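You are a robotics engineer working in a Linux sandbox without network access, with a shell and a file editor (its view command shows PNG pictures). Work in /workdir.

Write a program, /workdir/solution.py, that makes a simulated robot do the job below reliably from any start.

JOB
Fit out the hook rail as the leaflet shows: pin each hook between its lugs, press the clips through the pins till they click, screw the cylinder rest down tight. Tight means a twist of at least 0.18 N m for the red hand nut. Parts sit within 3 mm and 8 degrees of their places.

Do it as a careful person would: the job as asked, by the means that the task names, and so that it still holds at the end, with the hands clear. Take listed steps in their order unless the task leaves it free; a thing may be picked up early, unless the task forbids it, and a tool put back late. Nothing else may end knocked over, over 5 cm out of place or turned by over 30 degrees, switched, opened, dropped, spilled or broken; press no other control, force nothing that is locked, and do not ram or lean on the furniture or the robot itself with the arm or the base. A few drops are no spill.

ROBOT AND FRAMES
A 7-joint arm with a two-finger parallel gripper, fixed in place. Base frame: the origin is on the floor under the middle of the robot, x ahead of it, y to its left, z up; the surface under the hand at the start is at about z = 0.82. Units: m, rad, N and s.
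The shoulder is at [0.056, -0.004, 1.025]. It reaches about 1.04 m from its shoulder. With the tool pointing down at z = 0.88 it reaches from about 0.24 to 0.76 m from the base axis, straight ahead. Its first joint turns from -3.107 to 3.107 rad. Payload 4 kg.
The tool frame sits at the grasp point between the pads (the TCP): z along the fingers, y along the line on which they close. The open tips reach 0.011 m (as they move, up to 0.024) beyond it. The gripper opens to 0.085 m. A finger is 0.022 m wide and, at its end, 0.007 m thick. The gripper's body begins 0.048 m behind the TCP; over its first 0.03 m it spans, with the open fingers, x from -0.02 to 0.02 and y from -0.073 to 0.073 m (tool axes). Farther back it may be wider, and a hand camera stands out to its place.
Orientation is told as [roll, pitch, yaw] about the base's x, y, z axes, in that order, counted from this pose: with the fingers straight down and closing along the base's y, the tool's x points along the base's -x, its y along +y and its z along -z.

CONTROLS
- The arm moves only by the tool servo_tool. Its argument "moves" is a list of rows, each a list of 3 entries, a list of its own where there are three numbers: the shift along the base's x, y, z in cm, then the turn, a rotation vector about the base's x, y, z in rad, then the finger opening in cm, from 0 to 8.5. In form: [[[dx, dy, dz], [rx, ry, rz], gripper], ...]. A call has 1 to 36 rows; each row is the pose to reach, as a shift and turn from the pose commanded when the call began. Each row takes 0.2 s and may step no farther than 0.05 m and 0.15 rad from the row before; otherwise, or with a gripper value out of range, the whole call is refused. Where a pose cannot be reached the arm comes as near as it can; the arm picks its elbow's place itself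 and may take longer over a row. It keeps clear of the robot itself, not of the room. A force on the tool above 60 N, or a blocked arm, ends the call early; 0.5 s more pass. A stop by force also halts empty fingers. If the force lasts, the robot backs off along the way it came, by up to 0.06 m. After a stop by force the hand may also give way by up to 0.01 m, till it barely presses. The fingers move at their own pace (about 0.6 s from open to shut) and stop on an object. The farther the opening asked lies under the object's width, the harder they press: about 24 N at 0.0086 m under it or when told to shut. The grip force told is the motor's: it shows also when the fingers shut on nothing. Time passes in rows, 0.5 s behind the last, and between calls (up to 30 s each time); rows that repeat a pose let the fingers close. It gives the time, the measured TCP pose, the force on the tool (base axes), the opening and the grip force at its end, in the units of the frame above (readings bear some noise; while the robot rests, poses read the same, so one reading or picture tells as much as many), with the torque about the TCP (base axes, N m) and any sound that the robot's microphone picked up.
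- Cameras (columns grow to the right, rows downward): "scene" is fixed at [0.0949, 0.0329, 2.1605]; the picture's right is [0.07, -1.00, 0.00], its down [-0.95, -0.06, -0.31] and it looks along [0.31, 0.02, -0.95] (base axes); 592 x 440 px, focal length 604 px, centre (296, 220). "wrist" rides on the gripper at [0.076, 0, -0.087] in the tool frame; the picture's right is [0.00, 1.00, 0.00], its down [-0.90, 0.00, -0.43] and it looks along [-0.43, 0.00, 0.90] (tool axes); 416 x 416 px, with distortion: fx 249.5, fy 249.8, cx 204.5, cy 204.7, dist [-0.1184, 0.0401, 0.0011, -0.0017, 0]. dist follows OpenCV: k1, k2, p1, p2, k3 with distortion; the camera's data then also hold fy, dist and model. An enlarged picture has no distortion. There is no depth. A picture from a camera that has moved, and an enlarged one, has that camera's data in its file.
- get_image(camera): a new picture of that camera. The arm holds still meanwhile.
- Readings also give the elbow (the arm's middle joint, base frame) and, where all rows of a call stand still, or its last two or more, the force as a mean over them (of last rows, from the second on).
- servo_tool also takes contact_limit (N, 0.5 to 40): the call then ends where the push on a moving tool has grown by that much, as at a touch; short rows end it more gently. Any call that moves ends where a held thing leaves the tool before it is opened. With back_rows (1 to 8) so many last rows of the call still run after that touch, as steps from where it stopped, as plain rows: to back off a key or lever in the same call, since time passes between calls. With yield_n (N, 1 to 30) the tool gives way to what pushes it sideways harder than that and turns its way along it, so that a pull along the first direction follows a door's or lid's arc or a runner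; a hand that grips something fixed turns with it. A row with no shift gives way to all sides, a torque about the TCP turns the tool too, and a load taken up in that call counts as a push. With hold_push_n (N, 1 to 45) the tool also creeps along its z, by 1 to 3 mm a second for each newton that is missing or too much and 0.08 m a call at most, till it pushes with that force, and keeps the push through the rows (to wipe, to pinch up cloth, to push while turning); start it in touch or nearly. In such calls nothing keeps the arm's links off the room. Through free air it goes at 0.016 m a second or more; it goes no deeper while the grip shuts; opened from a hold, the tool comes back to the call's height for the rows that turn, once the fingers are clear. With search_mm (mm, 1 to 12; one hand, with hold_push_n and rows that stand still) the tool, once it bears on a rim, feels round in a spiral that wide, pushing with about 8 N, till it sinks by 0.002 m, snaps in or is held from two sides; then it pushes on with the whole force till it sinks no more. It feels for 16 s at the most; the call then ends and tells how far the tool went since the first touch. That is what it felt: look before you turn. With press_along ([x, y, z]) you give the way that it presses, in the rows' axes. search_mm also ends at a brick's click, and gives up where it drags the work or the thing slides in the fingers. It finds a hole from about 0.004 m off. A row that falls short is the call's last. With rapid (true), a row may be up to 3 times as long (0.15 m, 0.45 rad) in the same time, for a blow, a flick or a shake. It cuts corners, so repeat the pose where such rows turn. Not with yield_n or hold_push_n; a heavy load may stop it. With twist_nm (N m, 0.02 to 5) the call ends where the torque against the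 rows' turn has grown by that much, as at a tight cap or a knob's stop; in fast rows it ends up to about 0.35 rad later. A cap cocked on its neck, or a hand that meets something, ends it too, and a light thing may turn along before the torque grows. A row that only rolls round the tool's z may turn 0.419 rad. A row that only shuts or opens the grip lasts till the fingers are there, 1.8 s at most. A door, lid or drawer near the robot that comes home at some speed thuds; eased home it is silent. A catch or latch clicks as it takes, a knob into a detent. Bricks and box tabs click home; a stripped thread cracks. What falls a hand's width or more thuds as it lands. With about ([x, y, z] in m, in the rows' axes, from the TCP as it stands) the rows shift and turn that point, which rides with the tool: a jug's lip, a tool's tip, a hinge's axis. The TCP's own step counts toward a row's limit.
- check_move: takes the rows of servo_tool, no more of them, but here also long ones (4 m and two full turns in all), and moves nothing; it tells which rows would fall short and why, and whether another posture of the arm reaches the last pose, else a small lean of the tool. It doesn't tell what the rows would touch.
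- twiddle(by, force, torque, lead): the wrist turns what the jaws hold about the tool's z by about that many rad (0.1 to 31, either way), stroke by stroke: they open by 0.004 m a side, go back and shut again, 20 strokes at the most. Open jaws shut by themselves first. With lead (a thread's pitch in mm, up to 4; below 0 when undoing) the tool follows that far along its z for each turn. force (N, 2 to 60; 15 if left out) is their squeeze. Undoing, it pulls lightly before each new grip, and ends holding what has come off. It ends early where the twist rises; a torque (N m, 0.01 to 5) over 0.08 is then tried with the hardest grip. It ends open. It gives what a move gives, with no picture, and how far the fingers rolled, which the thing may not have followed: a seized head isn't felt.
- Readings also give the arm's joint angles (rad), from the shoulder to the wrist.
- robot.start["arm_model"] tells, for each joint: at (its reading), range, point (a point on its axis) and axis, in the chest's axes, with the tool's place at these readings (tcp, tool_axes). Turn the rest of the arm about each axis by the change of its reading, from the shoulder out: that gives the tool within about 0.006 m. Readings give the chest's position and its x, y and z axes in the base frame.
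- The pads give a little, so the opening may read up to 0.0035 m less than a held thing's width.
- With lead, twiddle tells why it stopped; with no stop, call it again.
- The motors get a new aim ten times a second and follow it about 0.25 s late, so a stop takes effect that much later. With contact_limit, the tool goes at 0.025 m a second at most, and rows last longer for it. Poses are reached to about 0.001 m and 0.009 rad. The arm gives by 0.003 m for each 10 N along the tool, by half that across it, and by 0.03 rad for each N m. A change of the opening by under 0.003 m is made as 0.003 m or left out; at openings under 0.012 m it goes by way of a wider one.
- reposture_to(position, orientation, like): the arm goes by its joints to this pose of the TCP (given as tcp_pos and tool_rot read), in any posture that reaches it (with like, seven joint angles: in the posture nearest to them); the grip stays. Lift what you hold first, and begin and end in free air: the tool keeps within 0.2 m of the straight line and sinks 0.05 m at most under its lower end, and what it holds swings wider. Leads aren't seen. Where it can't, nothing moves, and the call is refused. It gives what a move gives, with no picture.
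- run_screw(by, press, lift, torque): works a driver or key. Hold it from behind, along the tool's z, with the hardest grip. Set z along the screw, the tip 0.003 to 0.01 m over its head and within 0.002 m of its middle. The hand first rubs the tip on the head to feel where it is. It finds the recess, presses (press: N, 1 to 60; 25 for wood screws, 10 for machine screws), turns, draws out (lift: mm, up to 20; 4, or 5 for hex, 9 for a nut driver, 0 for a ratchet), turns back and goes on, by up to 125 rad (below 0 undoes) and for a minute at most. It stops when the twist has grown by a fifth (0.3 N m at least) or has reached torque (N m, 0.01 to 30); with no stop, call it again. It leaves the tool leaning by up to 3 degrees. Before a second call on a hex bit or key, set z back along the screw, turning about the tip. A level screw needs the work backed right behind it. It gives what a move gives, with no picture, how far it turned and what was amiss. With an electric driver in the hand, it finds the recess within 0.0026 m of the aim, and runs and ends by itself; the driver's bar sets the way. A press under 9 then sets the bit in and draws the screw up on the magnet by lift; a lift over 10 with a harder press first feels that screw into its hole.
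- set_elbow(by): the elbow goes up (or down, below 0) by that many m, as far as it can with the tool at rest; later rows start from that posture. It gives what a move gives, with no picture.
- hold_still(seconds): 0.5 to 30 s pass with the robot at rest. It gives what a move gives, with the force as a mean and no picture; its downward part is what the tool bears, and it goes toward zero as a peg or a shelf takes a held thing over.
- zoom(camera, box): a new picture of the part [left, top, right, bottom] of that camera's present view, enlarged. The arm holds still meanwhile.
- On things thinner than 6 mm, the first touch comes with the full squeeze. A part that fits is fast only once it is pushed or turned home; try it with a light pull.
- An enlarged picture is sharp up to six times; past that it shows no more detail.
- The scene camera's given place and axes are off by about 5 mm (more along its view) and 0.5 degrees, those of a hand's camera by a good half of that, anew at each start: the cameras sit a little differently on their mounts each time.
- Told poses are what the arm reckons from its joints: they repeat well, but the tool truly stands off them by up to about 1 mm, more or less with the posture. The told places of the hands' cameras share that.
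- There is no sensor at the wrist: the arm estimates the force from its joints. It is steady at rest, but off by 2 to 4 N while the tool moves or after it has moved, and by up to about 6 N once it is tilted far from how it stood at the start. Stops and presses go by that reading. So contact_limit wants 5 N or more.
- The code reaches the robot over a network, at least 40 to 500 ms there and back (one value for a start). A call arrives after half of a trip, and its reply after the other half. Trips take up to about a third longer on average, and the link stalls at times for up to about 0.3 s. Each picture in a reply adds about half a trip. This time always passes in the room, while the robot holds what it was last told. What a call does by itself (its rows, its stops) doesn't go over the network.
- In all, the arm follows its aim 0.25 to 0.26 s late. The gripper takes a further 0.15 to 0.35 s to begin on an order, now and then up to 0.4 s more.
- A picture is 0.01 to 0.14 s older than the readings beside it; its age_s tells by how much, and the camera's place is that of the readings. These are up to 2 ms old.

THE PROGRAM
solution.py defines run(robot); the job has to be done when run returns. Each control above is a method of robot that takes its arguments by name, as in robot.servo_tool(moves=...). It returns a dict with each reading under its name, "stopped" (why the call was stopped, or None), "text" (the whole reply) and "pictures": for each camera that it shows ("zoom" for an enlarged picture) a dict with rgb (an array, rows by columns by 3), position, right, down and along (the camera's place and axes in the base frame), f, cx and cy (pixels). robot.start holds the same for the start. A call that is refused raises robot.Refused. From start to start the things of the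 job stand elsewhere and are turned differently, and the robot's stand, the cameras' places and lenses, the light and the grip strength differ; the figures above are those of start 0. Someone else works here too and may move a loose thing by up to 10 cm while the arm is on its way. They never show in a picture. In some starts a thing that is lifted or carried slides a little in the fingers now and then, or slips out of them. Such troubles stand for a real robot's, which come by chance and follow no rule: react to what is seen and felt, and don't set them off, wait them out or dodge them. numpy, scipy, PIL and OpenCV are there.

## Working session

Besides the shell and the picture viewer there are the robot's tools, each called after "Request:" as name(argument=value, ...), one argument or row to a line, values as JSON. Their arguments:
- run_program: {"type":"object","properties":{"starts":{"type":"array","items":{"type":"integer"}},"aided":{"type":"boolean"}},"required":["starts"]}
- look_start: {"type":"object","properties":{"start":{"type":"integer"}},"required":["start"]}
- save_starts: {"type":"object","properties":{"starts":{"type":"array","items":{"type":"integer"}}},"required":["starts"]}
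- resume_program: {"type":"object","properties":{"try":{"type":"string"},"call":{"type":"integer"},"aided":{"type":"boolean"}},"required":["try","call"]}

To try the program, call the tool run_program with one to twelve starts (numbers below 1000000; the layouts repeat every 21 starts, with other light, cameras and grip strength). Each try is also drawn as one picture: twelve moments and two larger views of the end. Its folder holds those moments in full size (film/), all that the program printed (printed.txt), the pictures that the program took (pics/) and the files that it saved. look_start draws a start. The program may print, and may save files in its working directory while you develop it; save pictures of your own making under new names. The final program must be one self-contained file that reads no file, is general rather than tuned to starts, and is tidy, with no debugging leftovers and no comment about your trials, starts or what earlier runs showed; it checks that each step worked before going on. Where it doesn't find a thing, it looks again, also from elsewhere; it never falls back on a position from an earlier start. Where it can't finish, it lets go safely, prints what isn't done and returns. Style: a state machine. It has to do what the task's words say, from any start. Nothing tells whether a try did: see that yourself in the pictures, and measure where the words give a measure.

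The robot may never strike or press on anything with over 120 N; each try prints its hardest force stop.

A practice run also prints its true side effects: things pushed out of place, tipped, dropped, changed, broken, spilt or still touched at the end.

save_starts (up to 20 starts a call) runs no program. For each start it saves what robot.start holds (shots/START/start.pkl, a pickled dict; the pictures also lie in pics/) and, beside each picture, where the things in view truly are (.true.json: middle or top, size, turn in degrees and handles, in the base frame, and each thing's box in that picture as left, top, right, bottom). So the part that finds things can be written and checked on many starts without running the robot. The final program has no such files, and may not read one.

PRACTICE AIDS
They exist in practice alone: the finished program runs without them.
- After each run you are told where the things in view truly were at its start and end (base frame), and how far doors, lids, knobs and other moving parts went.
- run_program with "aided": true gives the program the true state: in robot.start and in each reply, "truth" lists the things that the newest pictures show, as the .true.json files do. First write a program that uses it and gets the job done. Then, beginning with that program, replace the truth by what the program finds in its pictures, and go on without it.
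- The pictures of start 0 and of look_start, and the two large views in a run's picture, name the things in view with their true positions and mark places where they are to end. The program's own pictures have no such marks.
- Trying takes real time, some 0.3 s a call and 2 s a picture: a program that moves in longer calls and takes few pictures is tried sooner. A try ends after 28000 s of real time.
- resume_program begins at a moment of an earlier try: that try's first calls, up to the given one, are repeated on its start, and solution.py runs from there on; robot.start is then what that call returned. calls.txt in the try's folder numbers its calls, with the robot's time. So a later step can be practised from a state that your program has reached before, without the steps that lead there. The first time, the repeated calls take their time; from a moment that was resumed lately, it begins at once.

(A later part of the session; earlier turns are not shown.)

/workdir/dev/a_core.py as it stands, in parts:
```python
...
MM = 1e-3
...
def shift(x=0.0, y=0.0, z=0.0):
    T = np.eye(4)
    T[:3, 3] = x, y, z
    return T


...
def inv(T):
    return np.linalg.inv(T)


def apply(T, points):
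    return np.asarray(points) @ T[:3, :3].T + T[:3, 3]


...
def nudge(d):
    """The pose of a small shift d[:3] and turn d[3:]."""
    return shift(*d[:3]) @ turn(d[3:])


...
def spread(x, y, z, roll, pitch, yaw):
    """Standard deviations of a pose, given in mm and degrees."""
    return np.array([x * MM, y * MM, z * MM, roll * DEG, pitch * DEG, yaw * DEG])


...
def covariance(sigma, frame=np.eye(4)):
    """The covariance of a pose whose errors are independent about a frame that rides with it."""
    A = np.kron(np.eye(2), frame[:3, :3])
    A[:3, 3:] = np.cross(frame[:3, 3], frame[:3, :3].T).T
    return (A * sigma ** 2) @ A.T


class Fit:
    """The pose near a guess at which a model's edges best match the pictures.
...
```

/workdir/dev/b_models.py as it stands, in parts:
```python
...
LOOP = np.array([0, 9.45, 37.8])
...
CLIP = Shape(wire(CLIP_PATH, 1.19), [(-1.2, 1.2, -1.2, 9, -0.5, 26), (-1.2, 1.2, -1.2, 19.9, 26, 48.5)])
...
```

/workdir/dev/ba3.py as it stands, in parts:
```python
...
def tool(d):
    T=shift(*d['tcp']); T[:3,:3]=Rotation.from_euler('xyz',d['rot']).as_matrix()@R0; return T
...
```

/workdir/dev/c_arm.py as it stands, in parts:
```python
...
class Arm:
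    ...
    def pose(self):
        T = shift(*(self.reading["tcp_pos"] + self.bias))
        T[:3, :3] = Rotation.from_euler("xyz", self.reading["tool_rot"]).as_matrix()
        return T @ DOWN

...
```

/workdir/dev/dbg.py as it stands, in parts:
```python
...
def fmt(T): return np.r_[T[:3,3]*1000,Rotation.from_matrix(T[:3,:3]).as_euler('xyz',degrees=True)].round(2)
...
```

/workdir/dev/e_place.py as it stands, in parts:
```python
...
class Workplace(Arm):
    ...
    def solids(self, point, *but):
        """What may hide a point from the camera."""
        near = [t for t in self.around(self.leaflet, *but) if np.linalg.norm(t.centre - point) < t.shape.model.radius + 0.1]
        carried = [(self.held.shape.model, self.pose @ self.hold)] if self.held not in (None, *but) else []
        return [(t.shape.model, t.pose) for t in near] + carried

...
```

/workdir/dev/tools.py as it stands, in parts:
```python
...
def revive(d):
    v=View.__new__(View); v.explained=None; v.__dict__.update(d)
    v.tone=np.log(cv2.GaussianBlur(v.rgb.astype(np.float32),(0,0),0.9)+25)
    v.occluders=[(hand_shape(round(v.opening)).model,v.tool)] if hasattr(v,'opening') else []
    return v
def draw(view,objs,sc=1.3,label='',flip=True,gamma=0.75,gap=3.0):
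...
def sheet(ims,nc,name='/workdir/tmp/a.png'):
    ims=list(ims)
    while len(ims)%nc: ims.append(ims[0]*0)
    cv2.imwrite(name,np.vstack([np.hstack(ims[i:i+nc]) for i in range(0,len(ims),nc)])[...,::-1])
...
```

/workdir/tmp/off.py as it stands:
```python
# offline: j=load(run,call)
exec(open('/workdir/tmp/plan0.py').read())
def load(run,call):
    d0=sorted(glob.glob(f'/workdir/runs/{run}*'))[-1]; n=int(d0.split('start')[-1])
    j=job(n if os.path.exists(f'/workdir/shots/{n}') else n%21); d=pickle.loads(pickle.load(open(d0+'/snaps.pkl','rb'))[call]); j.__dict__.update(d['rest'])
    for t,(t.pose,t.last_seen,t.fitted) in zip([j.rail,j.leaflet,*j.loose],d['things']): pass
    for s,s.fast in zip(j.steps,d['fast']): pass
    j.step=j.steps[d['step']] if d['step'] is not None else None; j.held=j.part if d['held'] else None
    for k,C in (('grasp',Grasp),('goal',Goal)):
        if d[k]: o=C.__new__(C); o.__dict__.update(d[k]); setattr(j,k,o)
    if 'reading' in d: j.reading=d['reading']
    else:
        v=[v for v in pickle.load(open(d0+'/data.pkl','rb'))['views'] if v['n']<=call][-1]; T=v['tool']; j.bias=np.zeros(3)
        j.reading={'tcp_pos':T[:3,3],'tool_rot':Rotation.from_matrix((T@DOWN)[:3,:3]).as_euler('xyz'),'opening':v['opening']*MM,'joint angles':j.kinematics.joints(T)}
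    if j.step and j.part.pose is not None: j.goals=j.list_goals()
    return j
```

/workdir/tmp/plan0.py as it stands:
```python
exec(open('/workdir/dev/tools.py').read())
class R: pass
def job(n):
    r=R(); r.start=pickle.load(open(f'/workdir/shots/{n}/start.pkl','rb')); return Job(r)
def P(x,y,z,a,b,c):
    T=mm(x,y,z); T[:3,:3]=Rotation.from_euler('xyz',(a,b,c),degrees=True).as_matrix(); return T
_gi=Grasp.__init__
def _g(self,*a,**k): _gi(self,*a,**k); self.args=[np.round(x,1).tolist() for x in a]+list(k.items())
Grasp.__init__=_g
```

View /workdir/tmp/a.png

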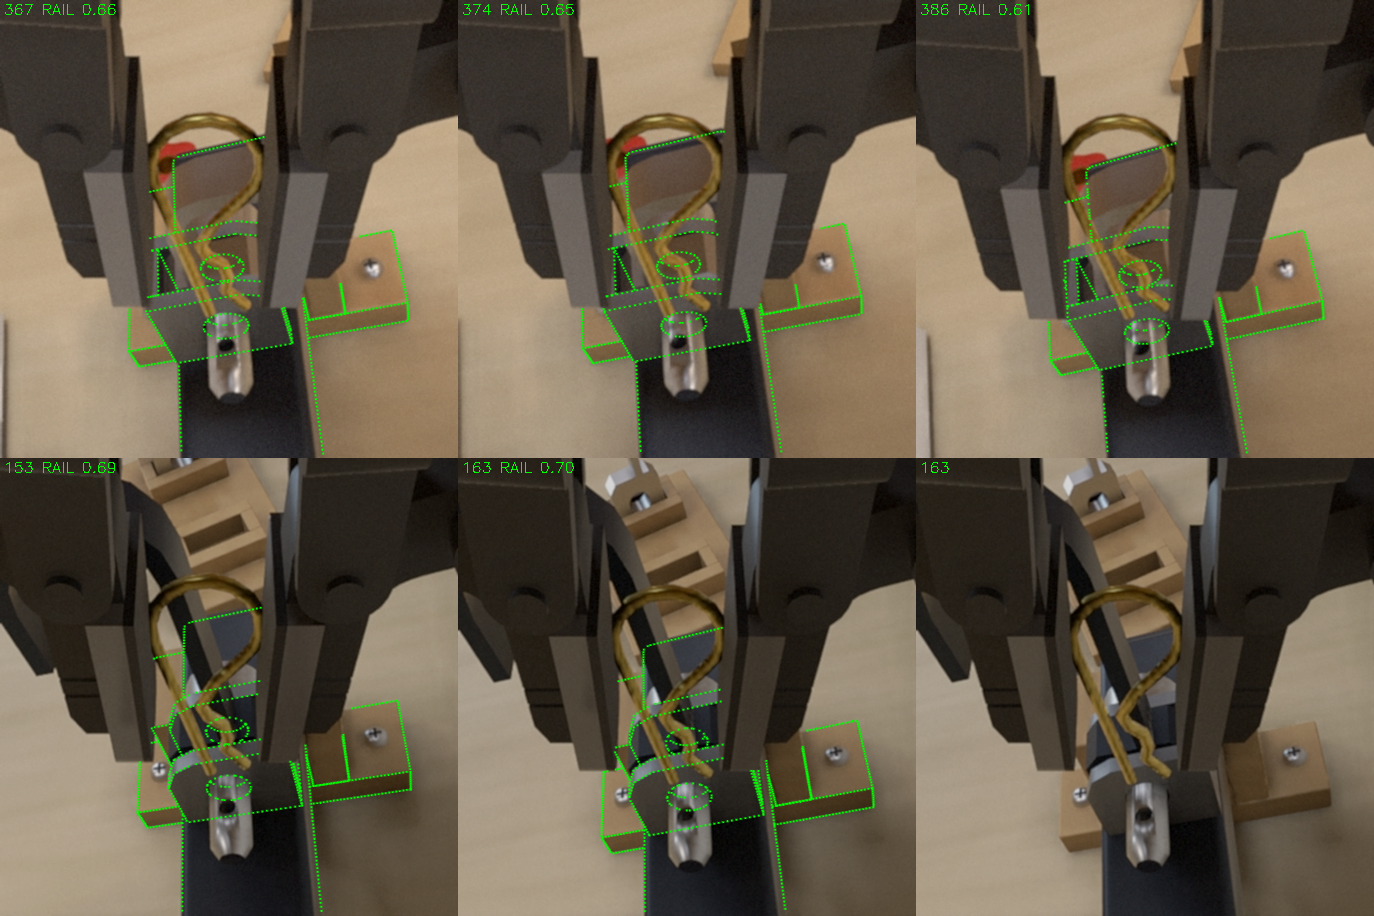

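```bash
cd /workdir; cat > tmp/t10.py <<'E'
exec(open('/workdir/tmp/off.py').read())
ims=[]
for run,n in (('059_start38',365),('059_start38',367),('059_start38',374),('059_start38',386),('059_start40',151),('059_start40',153),('059_start40',163),('057_start33',318)):
    D=pickle.load(open(f'/workdir/runs/{run}/data.pkl','rb')); v=revive([x for x in D['views'] if x['n']==n][0])
    fs=[f for f in D['fits'] if f[0]==[n] and f[1]=='CLIP']; b=max(fs,key=lambda f:f[4]); S=pickle.load(open(f'/workdir/runs/{run}/snaps.pkl','rb'))
    j=load(run,max(k for k in S if k<n)); o=j.solids(v.tool[:3,3],j.part)
    rng=np.random.default_rng(0); fr=shift(*LOOP*MM); R=[]
    for _ in range(60):
        g=b[3]@fr@nudge(rng.normal(size=6)*spread(1.5,.7,2,3,4,2))@inv(fr); R.append(Fit([v],CLIP.model,g,covariance(spread(1.2,.7,2,3,5,2),fr),o,60))
    R.sort(key=lambda f:-f.quality)
    print(run,n,'first',round(fs[0][4],2),'best',round(b[4],2),'hold',fmt(inv(v.tool)@b[3]@fr).round(1))
    for f in R[:3]: print('     ',round(f.quality,2),fmt(inv(v.tool)@f.pose@fr).round(1),'tip',(apply(inv(b[3]),f.pose[:3,3])/MM).round(1))
    ims.append(draw(v,[(CLIP.model,R[0].pose)],1.6,f'{n}',gap=6)[120:540,130:530])
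sheet(ims,4)
E
python3 tmp/t10.py
```

```text
059_start38 365 first 0.37 best 0.6 hold [  -8.7   -1.1   12.6 -165.6    3.4   -2.5]
      0.71 [  -9.6   -0.1    9.3 -164.2    9.1   -1.8] tip [3.  0.8 3.6]
      0.71 [ -10.3   -0.    10.  -164.1    9.7   -1.4] tip [2.8 0.7 2.9]
      0.71 [  -9.7   -0.1    9.4 -164.1    9.2   -1. ] tip [3.  0.8 3.5]Traceback (most recent call last):
  File "/workdir/tmp/t10.py", line 6, in <module>
    j=load(run,max(k for k in S if k<n)); o=j.solids(v.tool[:3,3],j.part)
  File "<string>", line 5, in load
  File "<string>", line 4, in job
TypeError: 'list' object is not callable
```

View /workdir/tmp/a.png

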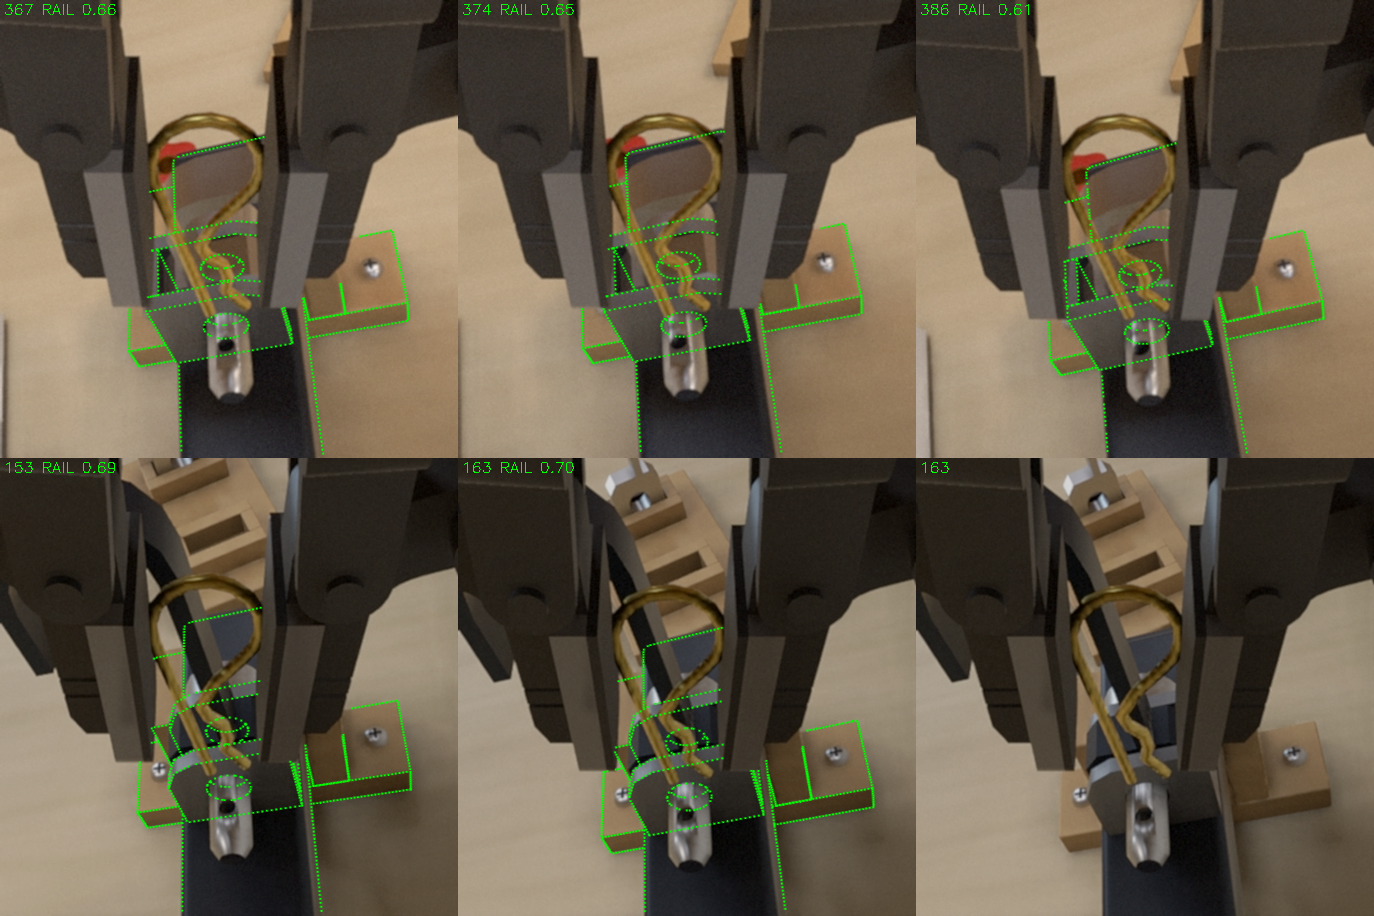

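```bash
cd /workdir; ls; ls dev; wc -l dev/*.py; cat tmp/t10.py; cat dev/mk.sh
```

```text
dev
pics
runs
shots
solution.py
start0
tmp
a_core.py
b_models.py
ba.py
ba2.py
ba3.py
c_arm.py
calib.py
d_find.py
dbg.py
drop.py
e1.py
e2.py
e3.py
e_place.py
f_job.py
lib0.py
mk.sh
res.sh
tools.py
x1.py
x2.py
x3.py
   351 dev/a_core.py
   167 dev/b_models.py
    61 dev/ba.py
    32 dev/ba2.py
    16 dev/ba3.py
   224 dev/c_arm.py
    85 dev/calib.py
   265 dev/d_find.py
   122 dev/dbg.py
    44 dev/drop.py
    12 dev/e1.py
    32 dev/e2.py
    36 dev/e3.py
   440 dev/e_place.py
   763 dev/f_job.py
    74 dev/lib0.py
    25 dev/tools.py
    14 dev/x1.py
    19 dev/x2.py
    14 dev/x3.py
  2796 total
exec(open('/workdir/tmp/off.py').read())
ims=[]
for run,n in (('059_start38',365),('059_start38',367),('059_start38',374),('059_start38',386),('059_start40',151),('059_start40',153),('059_start40',163),('057_start33',318)):
    D=pickle.load(open(f'/workdir/runs/{run}/data.pkl','rb')); v=revive([x for x in D['views'] if x['n']==n][0])
    fs=[f for f in D['fits'] if f[0]==[n] and f[1]=='CLIP']; b=max(fs,key=lambda f:f[4]); S=pickle.load(open(f'/workdir/runs/{run}/snaps.pkl','rb'))
    j=load(run,max(k for k in S if k<n)); o=j.solids(v.tool[:3,3],j.part)
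    rng=np.random.default_rng(0); fr=shift(*LOOP*MM); R=[]
    for _ in range(60):
        g=b[3]@fr@nudge(rng.normal(size=6)*spread(1.5,.7,2,3,4,2))@inv(fr); R.append(Fit([v],CLIP.model,g,covariance(spread(1.2,.7,2,3,5,2),fr),o,60))
    R.sort(key=lambda f:-f.quality)
    print(run,n,'first',round(fs[0][4],2),'best',round(b[4],2),'hold',fmt(inv(v.tool)@b[3]@fr).round(1))
    for f in R[:3]: print('     ',round(f.quality,2),fmt(inv(v.tool)@f.pose@fr).round(1),'tip',(apply(inv(b[3]),f.pose[:3,3])/MM).round(1))
    ims.append(draw(v,[(CLIP.model,R[0].pose)],1.6,f'{n}',gap=6)[120:540,130:530])
sheet(ims,4)
#!/bin/sh
cd /workdir; cat dev/a_core.py dev/b_models.py dev/c_arm.py dev/d_find.py dev/e_place.py $(ls dev/f_job.py 2>/dev/null) "$@" > solution.py; python3 -c "import ast;ast.parse(open('solution.py').read())"
```

```bash
cd /workdir; cat dev/f_job.py
```

```text
# ---------------------------------------------------------------- ways to take a part and to set it down

STEEPEST = 62 * DEG
REGRASP = 10


class Grasp:
    """The tool's pose in a part's frame, with the pads on both sides of a point (mm, degrees).

    Without spin the pads close along y and the camera is toward -x; a lean below zero tips the hand toward
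    its camera. side shifts the pads toward the camera, and depth is how far their tips pass the point.
    A depth below zero makes it a pinch: the tips press on what the part lies on, so as not to ride over it.
    """

    def __init__(self, point, width, cost, spin=0, roll=0, lean=0, side=0, depth=8):
        R = Rotation.from_euler("ZXY", (spin, roll, lean), degrees=True).as_rotvec()
        self.tool = mm(*point) @ turn(R) @ DOWN @ mm(side, 0, depth - reach_of_tips(width))
        self.point, self.width, self.cost, self.pinch = np.array(point) * MM, width, cost, depth < 0

    @lru_cache(maxsize=None)
    def fits(self, shape):
        """Whether the hand, a little open, comes to this grasp without meeting the rest of the part."""
        part = Obstacles([Thing("", shape, pose=np.eye(4))], -np.inf)
        return all(part.clearance(hand_shape(round(self.width + 7)), self.tool @ mm(z=-back)) > 0 for back in (0, 15, 30))


def grasps_all_round(point, width, depths, spin=0, roll=0, cost=3, leans=range(0, 360, 15)):
    """Grasps from all sides across one line, also with the corners of the pads, for a part that has fallen anyhow."""
    return [Grasp(point, width, cost + (max(depths) - depth) / 2 + abs(side) / 5, spin + flip, -roll if flip else roll, lean,
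                  side * (11 - min(depth, 6)), depth)
            for flip, lean, side, depth in product((0, 180), leans, (0, -1, 1), depths)]


def hook_grasps(point, depths, flats, edges):
    """By its faces from above; a fallen hook also by its eye, by the flats of its strap, or across its edges."""
    grasps = [Grasp(point, 12, 0.7 * (spin > 0) + abs(lean) / 40 + (depth < max(depths)), spin, lean=lean, depth=depth)
              for spin, lean, depth in product((-90, 90), (0, -12, 12, -25, 25, -40, 40), depths)]
    for spot in ((0, 0, 4), *edges):
        grasps += grasps_all_round(spot, 12, (8, 4), 90)
    for spot, width, roll in [((0, 0, 0), 26, 0), ((0, -6, 0), 26, 90), *flats]:
        grasps += grasps_all_round(spot, width, (4.4, 3), 0, roll)
    return grasps


def pin_grasps():
    """By the head, to push it in; by the shank or by its ends, to lay it down the right way up."""
    grasps = [Grasp((-HEAD_LENGTH / 2, 0, 0), 2 * HEAD_RADIUS, 0.6 * (way < 0) + abs(side - 8) / 10 + (6 - depth) / 2,
                    90 - 90 * way, roll * way, lean * way, side * way, depth)
              for roll, way, lean, side, depth in product((0, -5, 5, -10, 10, -14, 14, -20, 20, -30, 30), (1, -1),
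                                                          (0, -3, -6, -12, -20, -30), (8, 10, 3), (6, 4.5, 3, 2))]
    slants = [(0, 3.5), *product((-35, -15, 15, 35, 45, 55, 75), (3.2, 4.5))]
    for x, roll, way, (lean, depth) in product((19, 32), range(0, 360, 15), (1, -1), slants):
        grasps.append(Grasp((x, 0, 0), 2 * SHANK_RADIUS, 5.2 - depth / 2 + (x > 19), 90 - 90 * way, roll * way, lean * way,
                            np.sign(lean) * (11 - depth) * way, depth))
    for roll in range(0, 360, 30):
        grasps += [Grasp((16.4, 0, 0), HEAD_LENGTH + PIN_LENGTH, 5, spin, 0, roll, depth=3) for spin in (-90, 90)]
    return grasps


def clip_grasps():
    """The pads reach well down the straight leg, which keeps the clip upright while it is pressed.

    A fallen clip is also taken across its loop from any side or by its faces; where it lies flat, it is pinched end to end.
    """
    loop, legs = (LOOP, 21.3), ((0, 3.9, 3), 10.2)
    leans, reaches = (10, 7, 15, 22, 30, 40), ((15, 8), (13, 8), (11, 7), (8, 3))
    grasps = [Grasp(*loop, 0.7 * (way > 0) + abs(lean - 10) / 25 + (15 - depth) / 2,
                    90 - 90 * way, 0, lean * way, -side * way, depth)
              for way, lean, (depth, side) in product((1, -1), leans, reaches)]
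    grasps += grasps_all_round(*loop, (7, 5, 3.5), cost=5) + grasps_all_round(*legs, (5,), cost=7)
    grasps += grasps_all_round(LOOP, 2.4, (9, 6, 2), 90, cost=5)
    for y, z in ((4, 18), (4, 4), (18, 38), (9, 46), (0, 34)):
        grasps += grasps_all_round((0, y, z), 2.4, (2.5,), 90, cost=8)
    return grasps + [Grasp((0, y, 24), 48.2, 6 + abs(y - 6) / 8, spin, -90 if spin else 90, lean, depth=-0.8)
                     for y, spin, lean in product((6, 2, 10), (0, 180), (90, -90))]


def rest_grasps():
    """By the band from above; a fallen rest also by the band from any side, or by its plate."""
    spots = {a: apply(shift(y=-182.4) @ turn(Z * a * DEG), (0, 148.5, 12)) for a in (0, -9.5, 9.5, -17, 17)}
    grasps = [Grasp(spot, 3.2, abs(a) / 12 + abs(lean) / 30, a + spin, lean=lean, depth=depth) for a, spot in spots.items()
              for spin, (lean, depth) in product((0, 180), ((0, 6.5), (-15, 3.5), (15, 3.5), (-30, 2), (30, 2)))]
    for a in (-9.5, 9.5, -17, 17):
        grasps += grasps_all_round(spots[a] - 4 * Z, 3.2, (4,), a, cost=4)
    for y in (0, -18):
        grasps += grasps_all_round((0, y, 2), 30, (4, 0.8), 90, cost=4)
    return grasps + grasps_all_round((0, 0, 2), REST_THICKNESS, (8,), 0, 90, 4)


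def nut_grasps():
    """Between the lobes or across two of them, and from any side, since the nut may have fallen over."""
    grasps = grasps_all_round((0, 0, 10), NUT_HEIGHT, (5,), 0, 90, 5)
    for spin in range(0, 360, 30):
        width, cost = (30.3, 0.5) if spin % 60 else (26.5, 0)
        grasps += [Grasp((0, 0, 14), width, cost + abs(lean) / 30 + (11 - depth) / 5, spin, 0, lean, depth=depth)
                   for lean, depth in product((0, -8, 8, -15, 15, -22, 22), (11, 8, 5.5))]
        grasps += grasps_all_round((0, 0, 13.5), width, (7, 4), spin, cost=cost + 2) if spin < 180 else []
    return grasps


class Goal:
    """A pose for a part, reached along `way` over the last `run` mm; the hand may slant by `slant` at most.

    Its seat costs nothing; any other place costs the more, the more regrasps are still to come. leads_on tells
    whether the part can be taken on to a cheaper goal from its landing, the worst place where it may come to lie
    (None while that is not known).
    """

    def __init__(self, pose, run, way=-Z, cost=0.0, slant=STEEPEST, leads_on=None):
        self.pose, self.run, self.way, self.cost, self.slant = pose, run * MM, way, cost, slant
        self.final, self.snug = cost == 0, cost < REGRASP
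        self.leads_on, self.landing = self.final or leads_on, pose

    def short(self, pose):
        """How far a pose lies before the goal, along the way."""
        return (self.pose[:3, 3] - pose[:3, 3]) @ self.way

    def before(self, distance):
        return shift(*(-distance * self.way)) @ self.pose


class Step:
    """A step of the leaflet: a part, its seat on the rail, and the point of the part that goes in first.

    The part is pushed in with `push` N, and is in once it is less than `slack` mm from its seat.
    """

    def __init__(self, part, seat, run, grasps, push, slack, lead=(0, 0, 0), way=-Z):
        self.part, self.seat, self.run, self.way = part, seat, run, way
        self.grasps, self.push, self.slack, self.lead = grasps, push, slack * MM, np.array(lead) * MM
        self.attempts, self.fast = 0, False


def slant_of(T):
    return angle_between(T[:3, 2], -Z)


# ---------------------------------------------------------------- the job

BACK_OFF = 40
TIGHT = 0.3
PATIENCE = 24


class Job(Workplace):
    """The state machine. Each state is a method that returns the next one, or raises Trouble."""

    def __init__(self, robot):
        super().__init__(robot)
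        hooks = [hook_grasps((0, -8, 68), (27, 18), flats=[((0, -13, 52), 35.9, 0), ((0, 3, 28), 4, 0)],
                             edges=[(0, 3, 35), (0, -13, 72)]),
                 hook_grasps((0, -5, 37), (21, 11), flats=[((0, -26, 55), 4, 0), ((0, -11, 38), 4, 90)],
                             edges=[(0, -8, 37), (0, -26, 54)])]
        pins, clips, self.steps = pin_grasps(), clip_grasps(), []
        for k, side in enumerate((-1, 1)):
            pin = mm(side * (LUG_CENTRE + LUG_OUTER + 0.5), 0, PIN_LEVEL - 0.3) @ turn(Z * np.pi * k)
            self.steps += [Step(self.hooks[k], mm(side * LUG_CENTRE, -0.7, PIN_LEVEL), 32, hooks[k], 5, 5, (0, 0, -13)),
                           Step(self.pins[k], pin, PIN_LENGTH + 4, pins, 10, 3, (PIN_LENGTH, 0, 0), X),
                           Step(self.clips[k], pin @ mm(CROSS_HOLE, 0, -CLIP_DEPTH), 22, clips, 5, 3)]
        self.steps += [Step(self.rest, mm(z=RAIL_TOP), 21, rest_grasps(), 5, 3),
                       Step(self.nut, mm(z=RAIL_TOP + REST_THICKNESS), 18, nut_grasps(), 5, 10)]
        self.step = self.grasp = self.goal = self.back = None
        self.goals, self.gap, self.daring, self.straight_on = [], 85, 0.0, False
        self.setbacks, self.surveyed = 0, False

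    @property
    def part(self):
        return self.step.part

    def run(self):
        state = self.survey
        while state:
            try:
                state = state()
            except Trouble as trouble:
                print(f"Trouble: {trouble}.")
                self.setbacks += 1
                if self.step:
                    self.step.attempts += 1
                spent = self.setbacks > 12 or self.step and self.step.attempts > PATIENCE + 6
                state = None if state == self.finish else self.finish if spent else self.recover
        undone = [step.part.name for step in self.steps if not step.part.fitted]
        print(f"Not done: {', '.join(undone)}." if undone else "The hook rail is fitted out.")

    # ------------------------------------------------------------ planning

    def seat(self, step):
        """Where the part of a step belongs; a clip belongs in its pin as that really lies."""
        seat = self.rail.pose @ step.seat
        if step.part in self.clips:
            seat[:2, 3] = apply(self.pins[self.clips.index(step.part)].pose, np.array([CROSS_HOLE, 0, 3]) * MM)[:2]
        return Goal(seat, step.run, seat[:3, :3] @ step.way)

    def engaged(self):
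        """Whether the part is on its way into its seat, so that it can only go on or back."""
        seat, pose = self.seat(self.step), self.part.pose
        short = seat.short(pose)
        return (self.part in [*self.pins, *self.clips, self.nut] and short < seat.run - 5 * MM
                and np.linalg.norm(apply(pose, self.step.lead) - apply(seat.before(short), self.step.lead)) < 3.5 * MM
                and angle_between(pose[:3, :3] @ self.step.way, seat.way) < 15 * DEG)

    def seated(self, step):
        miss = offset(self.seat(step).pose, step.part.pose)
        turned = angle_between(step.part.pose[:3, 2], Z) if step.part is self.nut else np.linalg.norm(miss[3:])
        clicked = step.fast and step.part in self.clips
        return np.linalg.norm(miss[:3]) < (3 if clicked else 2.2) * MM and turned < 6.5 * DEG

    def free_spot(self):
        """A place on the table before the rail that has room round it and is easy to reach."""
        obstacles = Obstacles(self.around(self.part))
        spots = [placed(*(self.rail.pose @ mm(x, y))[:2, 3], TABLE, 0)
                 for x, y in product(range(-280, 281, 40), (-110, -150, -190))]
        return max(spots, key=lambda T: obstacles.clearance(NUT, T, 0, 0.11) - abs(np.linalg.norm(T[:2, 3]) - 0.5) / 2
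                   - max(self.kinematics.bearing(T[:3, 3]) - MAST + 20 * DEG, 0) / 6
                   - np.linalg.norm(T[:3, 3] - self.part.centre) / 20)

    def ledges(self):
        """Goals at which a clip lies flat on the rail or a block's base, its loop out in the air for the pads.

        A brink is a frame on an edge or just inside a corner, with its x pointing outward.
        """
        def corner(x, y, z, way):
            return mm(x, y, z) @ turn(Z * way * DEG) @ mm(-6)

        brinks = [(self.rail, turn(Z * way * DEG) @ mm(RAIL_END, 0, RAIL_TOP)) for way in (0, 180)]
        brinks += [(self.rail, corner(side * SHELF_SIDE, SHELF_FRONT, RAIL_TOP, side * a - 90))
                   for side, a in product((-1, 1), (35, 45, 55))]
        for block, quarter in product(self.around(*self.loose[2:], self.rail, self.leaflet), range(4)):
            x, y, z = block.shape.halves[0][[quarter % 2, 1 - quarter % 2, 2]] / MM
            spots = [corner(x, y, 2 * z, 45), *(mm(x, share * y, 2 * z) for share in (-0.7, -0.35, 0, 0.35, 0.7))]
            brinks += [(block, turn(Z * quarter * np.pi / 2) @ spot) for spot in spots]
        obstacles, goals = Obstacles(self.around(self.part)), []
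        for (thing, brink), (way, regrasps) in product(brinks, ((np.pi, 1), (0, 3))):
            T = thing.pose @ brink @ mm(z=3.2) @ turn(Y * np.pi / 2) @ turn(Z * way) @ mm(0, -6.5, -30)
            if obstacles.clearance(CLIP, T) > 1.9 * MM:
                goals.append(Goal(T, 10, cost=REGRASP * regrasps + 3 * np.linalg.norm(T[:3, 3] - self.part.centre)))
                goals[-1].landing = mm(z=-2) @ T @ mm(z=-2)
        return goals

    def list_goals(self):
        """Where the part may go next, cheapest first: its seat, or another place from which it is taken anew.

        A pin can be left half way in. A clip can be left askew in its pin, laid on a ledge, or let go aslant to fall
        on the face that is to be next to the hook. Failing all else, a part in a tight place is brought into the open.
        """
        part, seat, run, spot = self.part, self.seat(self.step), self.step.run, self.free_spot()

        def on_table(lie, regrasps, leads_on=None, height=1.5):
            lie = shift(*-apply(lie, part.shape.model.centre)[:2], height * MM - lowest(part.shape, lie)) @ lie
            return [Goal(spot @ turn(Z * a * DEG) @ lie, 10, cost=REGRASP * regrasps, leads_on=leads_on)
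                    for a in range(0, 360, 30)]

        goals = [seat]
        if part is self.nut:
            goals = [Goal(seat.pose @ turn(Z * a * DEG), run, slant=6 * DEG) for a in range(0, 360, 15)]
        elif part in self.pins and not self.engaged():
            goals.append(Goal(seat.before(18 * MM), run - 18, seat.way, REGRASP / 2, leads_on=True))
        elif part in self.clips:
            for askew in () if self.engaged() else (20 * Z, -20 * Z, 4 * X, -4 * X, 8 * X, -8 * X):
                T = seat.pose @ mm(z=CLIP_DEPTH) @ turn(askew * DEG) @ mm(z=-CLIP_DEPTH)
                goals.append(Goal(T, run, -T[:3, 2], REGRASP / 2 + abs(askew[0]) / 10))
            goals += self.ledges()
            for (tilt, regrasps), roll in product(((-15, 2.5), (15, 4.5)), range(0, 360, 45)):
                goals += on_table(turn(Y * tilt * DEG) @ turn(X * roll * DEG), regrasps, leads_on=True, height=5)
        for regrasps, lies in enumerate([*part.rests, [part.pose]], 1):
            goals += [goal for lie in lies for goal in on_table(lie, regrasps)]
< truncated lines 269-451 >
...gma in holds]

        def merit(fit):
            """The farther the part is to have slid, the better the picture has to bear it out."""
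            slide = np.linalg.norm(apply(fit.pose, model.points) - apply(fits[0].pose, model.points), axis=1).mean()
            return fit.quality - 0.007 * slide / MM + 0.03 * (fit is fits[0])

        fair = [fit for fit in fits if fit.count > 40 and fit.quality > (SEEN - 0.04 if fit is fits[0] else SEEN + 0.1)]
        if not fair:
            raise Trouble(f"the {self.part.name} was not made out in the fingers")
        self.hold = inv(view.tool) @ max(fair, key=merit).pose
        return view

    def see_seat(self, view):
        """Allows for the little by which the tool truly stands off its told pose, as the rail in the picture shows."""
        point = self.goal.pose[:3, 3]
        frame, sight = inv(self.rail.pose) @ shift(*point), unit(view.eye - point)
        fit = Fit([view], RAIL.model, self.rail.pose, covariance(spread(0.7, 0.7, 0.7, 0.15, 0.15, 0.15), frame),
                  self.solids(point, self.rail), 30)
        if fit.quality > 0.55:
            miss = (fit.pose @ frame)[:3, 3] - point
            self.hold = inv(self.pose) @ shift(*(sight * (miss @ sight) - miss)) @ self.pose @ self.hold

    def gripping(self):
        return self.opening > max(self.grasp.width - 4.5, self.order + 0.7) and self.reading["finger_force"] > 2

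    def clicked(self):
        """Whether the clip was heard to go home, and not to come out again since."""
        return max(self.heard.rfind("snap"), self.heard.rfind("click")) > self.heard.rfind("pop")

    def choose_goal(self, goals):
        """Takes the best of the goals for the part as it is held; tells whether any would do."""
        self.daring += 0.3
        best = self.best_goal(goals, self.hold, self.grasp.width)
        self.daring -= 0.3
        if best:
            _, self.goal, self.gap = best
        return bool(best)

    def let_go(self):
        """Opens the fingers a little and draws the hand back."""
        self.ease()
        if self.held:
            self.held.pose, self.held = self.pose @ self.hold, None
        self.back = self.pose @ mm(z=-BACK_OFF)
        self.grip(self.gap)
        self.move(self.back, 8 * MM)
        self.back = None

    def lower(self):
        """Lets go of the part on whatever is below it."""
        self.creep(shift(z=TABLE - self.pose[2, 3]) @ self.pose, 6, 3)
        self.let_go()

    # ------------------------------------------------------------ the states

    def survey(self):
        """Finds the rail, sets the camera right against it, and takes a first look at the loose things."""
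        scene, base = View(self.robot.start["pictures"]["scene"]), self.kinematics.shoulder
        middle = self.kinematics.bearing(scene.on_level(scene.size / 2, TABLE))
        self.rise()
        for bearing in middle + np.array([0, 25, -25, 50, -50]) * DEG:
            spot = np.r_[base[:2] + 0.54 * np.array([np.cos(bearing), np.sin(bearing)]), TABLE]
            self.reposture(looking_at(spot, bearing, 0, 0.5, 0))
            pads = self.see_pads()
            if self.see_rail(self.view(spot, 1)):
                break
        else:
            raise Trouble("the rail was not found")
        self.measure_rail(pads)
        for x, y, slant in [(0, -70, 0), (-290, -60, 0), (290, -60, 0), (150, -260, 0), (-150, -260, 0),
                            (-90, 0, -40), (90, 0, -40), (150, 100, 0), (-150, 100, 0)]:
            view = self.look_down_on(apply(self.rail.pose, np.array([x, y, 0]) * MM), slant * DEG)
            if view and not slant:
                self.review(view)
            if view:
                self.keep_picture(view)
        near, far = sorted(self.steps[1:5:3], key=lambda step: np.linalg.norm((self.rail.pose @ step.seat)[:2, 3]))
        if self.at_home(near.part) and not self.at_home(far.part):
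            near.part.pose, far.part.pose = far.part.pose, near.part.pose
        self.surveyed = True
        return self.choose

    def choose(self):
        """Takes up the first step of the leaflet that is not done."""
        self.step = next((step for step in self.steps if not step.part.fitted), None)
        return self.find if self.step else self.finish

    def find(self):
        self.locate(self.part, doubt=self.setbacks % 3 == 2)
        if self.part in self.clips and not self.at_home(self.part) and not self.engaged():
            self.measure_blocks()
        return self.judge

    def check(self):
        """Looks at the part where it was let go."""
        return self.judge if self.inspect(self.part) else self.find

    def judge(self):
        self.part.fitted = self.seated(self.step) and (self.step.fast or self.part not in [*self.clips, self.nut])
        if self.part.fitted:
            self.setbacks = 0
            return self.choose
        return self.pick if self.step.attempts < PATIENCE else self.finish

    def pick(self):
        part, seat, engaged = self.part, self.seat(self.step), self.engaged()
        if not self.plan():
            return self.drag
        self.grip(self.gap)
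        self.travel(part.pose @ self.grasp.tool @ mm(z=-BACK_OFF))
        if not self.still_there(part):
            raise Trouble(f"the {part.name} is no longer where it was")
        T, self.back = part.pose @ self.grasp.tool, self.pose
        self.aim(T @ mm(z=-BACK_OFF + 5), T[:3, 2], np.zeros(3), 0.55)
        if self.creep(T @ mm(z=-2 * self.grasp.pinch), 8, 3):
            raise Trouble(f"the fingers met something on their way to the {part.name}")
        if self.grasp.pinch:
            self.grip(self.grasp.width + 5)
            self.creep(mm(z=-5) @ T, 5, 0.7)
            self.glide([mm(z=-6) @ self.pose])
        self.grip(self.grasp.width - 3.5 if self.grasp.pinch else 0)
        if not self.gripping() or self.opening > self.grasp.width + 2.5:
            raise Trouble(f"the fingers did not close on the {part.name} as they should")
        self.held, self.hold, self.back = part, inv(self.pose) @ part.pose, None
        self.step.attempts, self.step.fast, self.setbacks = self.step.attempts + 1, False, 0
        self.ease()
        if not self.gripping():
            raise Trouble(f"the {part.name} sprang out of the fingers")
        if self.straight_on:
            return self.tighten if part is self.nut else self.push_on
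        self.heard = ""
        for T in [shift(*(seat.short(part.pose) - seat.run) * seat.way) @ self.pose] if engaged else self.way_up():
            if self.creep(T, 15, 4):
                self.let_go()
                raise Trouble(f"the {part.name} is caught on something")
        return self.carry

    def drag(self):
        """Draws a part that cannot be grasped where it lies into the open, under the shut fingertips."""
        if self.engaged():
            raise Trouble(f"there is no way to take the {self.part.name} on")
        T, move = self.plan_drag()
        self.step.attempts, self.gap = self.step.attempts + 1, 0
        self.grip(0)
        self.travel(mm(z=4) @ T @ mm(z=-BACK_OFF))
        self.back = self.pose
        if self.creep(mm(z=4) @ T, 8, 3) or not self.creep(mm(z=-6) @ T, 6):
            raise Trouble(f"the {self.part.name} was not felt where it should be")
        self.glide([mm(z=-1.5) @ self.pose])
        start = self.pose
        self.creep(shift(*move) @ start, 12, 3)
        self.part.pose = self.pose @ inv(start) @ self.part.pose
        self.ease()
        self.glide([mm(z=8) @ self.pose])
        self.let_go()
        return self.check

    def carry(self):
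        """Brings the part before its goal, and makes sure there how it is held."""
        self.see_hold()
        for _ in range(4):
            if not self.choose_goal([g for g in self.goals if not g.snug or self.setbacks < 3]):
                raise Trouble(f"there is no way to set the {self.part.name} down as it is held")
            before = shift(z=8 * MM) @ self.goal.before(self.goal.run)
            self.travel(before @ inv(self.hold))
            view = self.see_hold()
            miss = offset(before, self.pose @ self.hold)
            if np.linalg.norm(miss / spread(4, 4, 4, 6, 6, 6)) < 1 and self.choose_goal([self.goal]):
                if self.goal.snug:
                    self.see_seat(view)
                return self.set_down
        raise Trouble(f"the {self.part.name} keeps shifting in the fingers")

    def push_on(self):
        """Goes on with a part that was left on its way into its seat, and lets go of it where it ends."""
        self.goal = self.goals[0]
        self.creep(self.goal.before(self.goal.run) @ inv(self.hold), 10)
        if self.slide_in() < self.step.slack and self.part in self.clips:
            return self.press
        self.let_go()
        return self.check

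    def set_down(self):
        """Lines the part up and slides it along the way into its goal."""
        goal = self.goal
        start, self.back = goal.before(goal.run) @ inv(self.hold), self.pose
        if self.creep(start, 6, 4):
            raise Trouble(f"the {self.part.name} met something before its place")
        self.aim(start, goal.way, apply(self.hold, self.step.lead), 0.3)
        short = self.slide_in()
        if goal.snug and short > self.step.slack:
            self.ease()
            self.creep(start, 25, 3)
            raise Trouble(f"the {self.part.name} stuck {short / MM:.0f} mm before its seat")
        self.back = None
        if goal.final and self.part is self.nut:
            return self.tighten
        if goal.final and self.part in self.clips and slant_of(self.pose) < 33 * DEG:
            return self.press
        self.let_go()
        return self.check

    def press(self):
        """Presses the clip ever harder until it clicks, or slides too far in the fingers."""
        level, unpressed = self.pose[2, 3], self.pose @ self.hold
        for _ in range(12):
            if self.clicked() or level - self.pose[2, 3] > 5 * MM or self.force[2] > 22:
                break
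            depth = np.clip((11 - self.force[2]) * 0.8, 2, 8)
            if self.follow(between(self.pose, mm(z=-depth) @ self.pose, 2 * MM)):
                break
        self.let_go()
        self.step.fast = self.clicked()
        self.part.pose = self.seat(self.step).pose if self.step.fast else unpressed
        return self.check if self.step.fast else self.bear_down

    def bear_down(self):
        """Presses a clip that has not clicked from above, the fingertips astride its loop, nearer the straight leg."""
        if not self.inspect(self.part):
            return self.find
        seat, self.gap = self.seat(self.step).pose, 17
        top = np.array([0, (4.2, 3, 5.4)[self.step.attempts // 2 % 3], 45.4])
        poses = [seat @ Grasp(top, self.gap, 0, 90 - 90 * way, 0, lean * way, -side * way, 0).tool
                 for way, (lean, side) in product((-1, 1), ((7, 3), (10, 5), (15, 6), (22, 7)))]
        options = [(self.effort(self.obstacles(), mm(z=-7) @ T, self.gap, mm(z=30) @ T), T) for T in poses]
        options = [(effort[0], T) for effort, T in options if effort]
        if not options or np.abs(offset(seat, self.part.pose) / spread(4, 4, 4, 12, 12, 20)).max() > 1:
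            return self.judge
        T = min(options, key=lambda option: option[0])[1]
        over = shift(*(apply(self.part.pose, LOOP * MM) - apply(seat, top * MM))[:2]) @ T
        self.step.attempts += 1
        self.grip(self.gap)
        self.travel(mm(z=30) @ over)
        self.aim(mm(z=8) @ over, -Z, np.zeros(3), 0.4)
        self.back = self.pose
        self.glide([mm(z=1) @ over])
        idle = self.force[2]
        for _ in range(14):
            miss = T[:3, 3] - self.pose[:3, 3]
            if self.clicked() or self.force[2] - idle > 24 or miss[2] > 6 * MM:
                break
            self.glide([shift(*miss[:2], -2 * MM) @ self.pose])
        self.let_go()
        if self.clicked():
            self.step.fast, self.part.pose = True, seat
        return self.check

    def tighten(self):
        """Takes the nut high on its knob, and runs it down its thread until the twist says that it is tight."""
        self.ease()
        self.nut.pose, self.held = self.pose @ self.hold, None
        self.grip(self.grasp.width + 9)
        start = placed(*self.seat(self.step).pose[:2, 3], self.nut.pose[2, 3] + 8 * MM, twist(self.pose @ DOWN)) @ DOWN
        self.glide([start @ mm(z=-reach_of_tips(self.grasp.width))])
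        level = self.pose[2, 3]
        for _ in range(6):
            stopped = self.call("twiddle", by=12.5, force=20, torque=TIGHT, lead=1.25)
            self.order = self.opening
            if stopped:
                break
        self.nut.pose = shift(z=self.pose[2, 3] - level) @ self.nut.pose
        self.step.fast, self.gap = "torque asked for" in (stopped or ""), 42
        self.let_go()
        return self.check

    def recover(self):
        """Gets the hand free after a trouble, and goes on from what it then holds."""
        dropped = self.held and not self.gripping()
        if dropped:
            self.held.pose, self.held = self.pose @ self.hold, None
            self.part.lose()
        if not self.held and self.order < self.gap:
            self.grip(self.gap)
        if self.back is not None:
            back, self.back = self.back, None
            self.move(back, 8 * MM)
        if self.held:
            return self.carry if self.setbacks < 5 and self.step.attempts < PATIENCE else self.put_aside
        if self.setbacks > 8 or self.step and self.step.attempts >= PATIENCE:
            return self.finish
        if dropped and np.linalg.norm(self.part.last_seen - self.seat(self.step).pose[:3, 3]) < 0.1:
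            return self.look_back
        return self.choose if self.surveyed else self.survey

    def put_aside(self):
        """Lowers the part, just as it is held, on to a free spot of the table, or else on to what is below."""
        level = lowest(self.part.shape, self.pose @ self.hold)
        above = shift(*(self.free_spot()[:3, 3] - [*self.pose[:2, 3], level - 0.04])) @ self.pose
        legs = self.route(above)
        if legs:
            self.travel(above, legs)
        self.lower()
        return self.look_back

    def look_back(self):
        """Makes sure that the part which this one goes into has not been knocked from its place."""
        if self.part not in [*self.hooks, self.rest]:
            before = self.steps[self.steps.index(self.step) - 1]
            before.part.fitted = self.inspect(before.part) and self.seated(before)
        return self.choose

    def finish(self):
        """Puts down what is still held, and takes the hand clear of the work."""
        if self.held:
            self.lower()
        if self.surveyed:
            self.look_down_on(self.rail.pose[:3, 3])
        return None


def run(robot):
    Job(robot).run()
```

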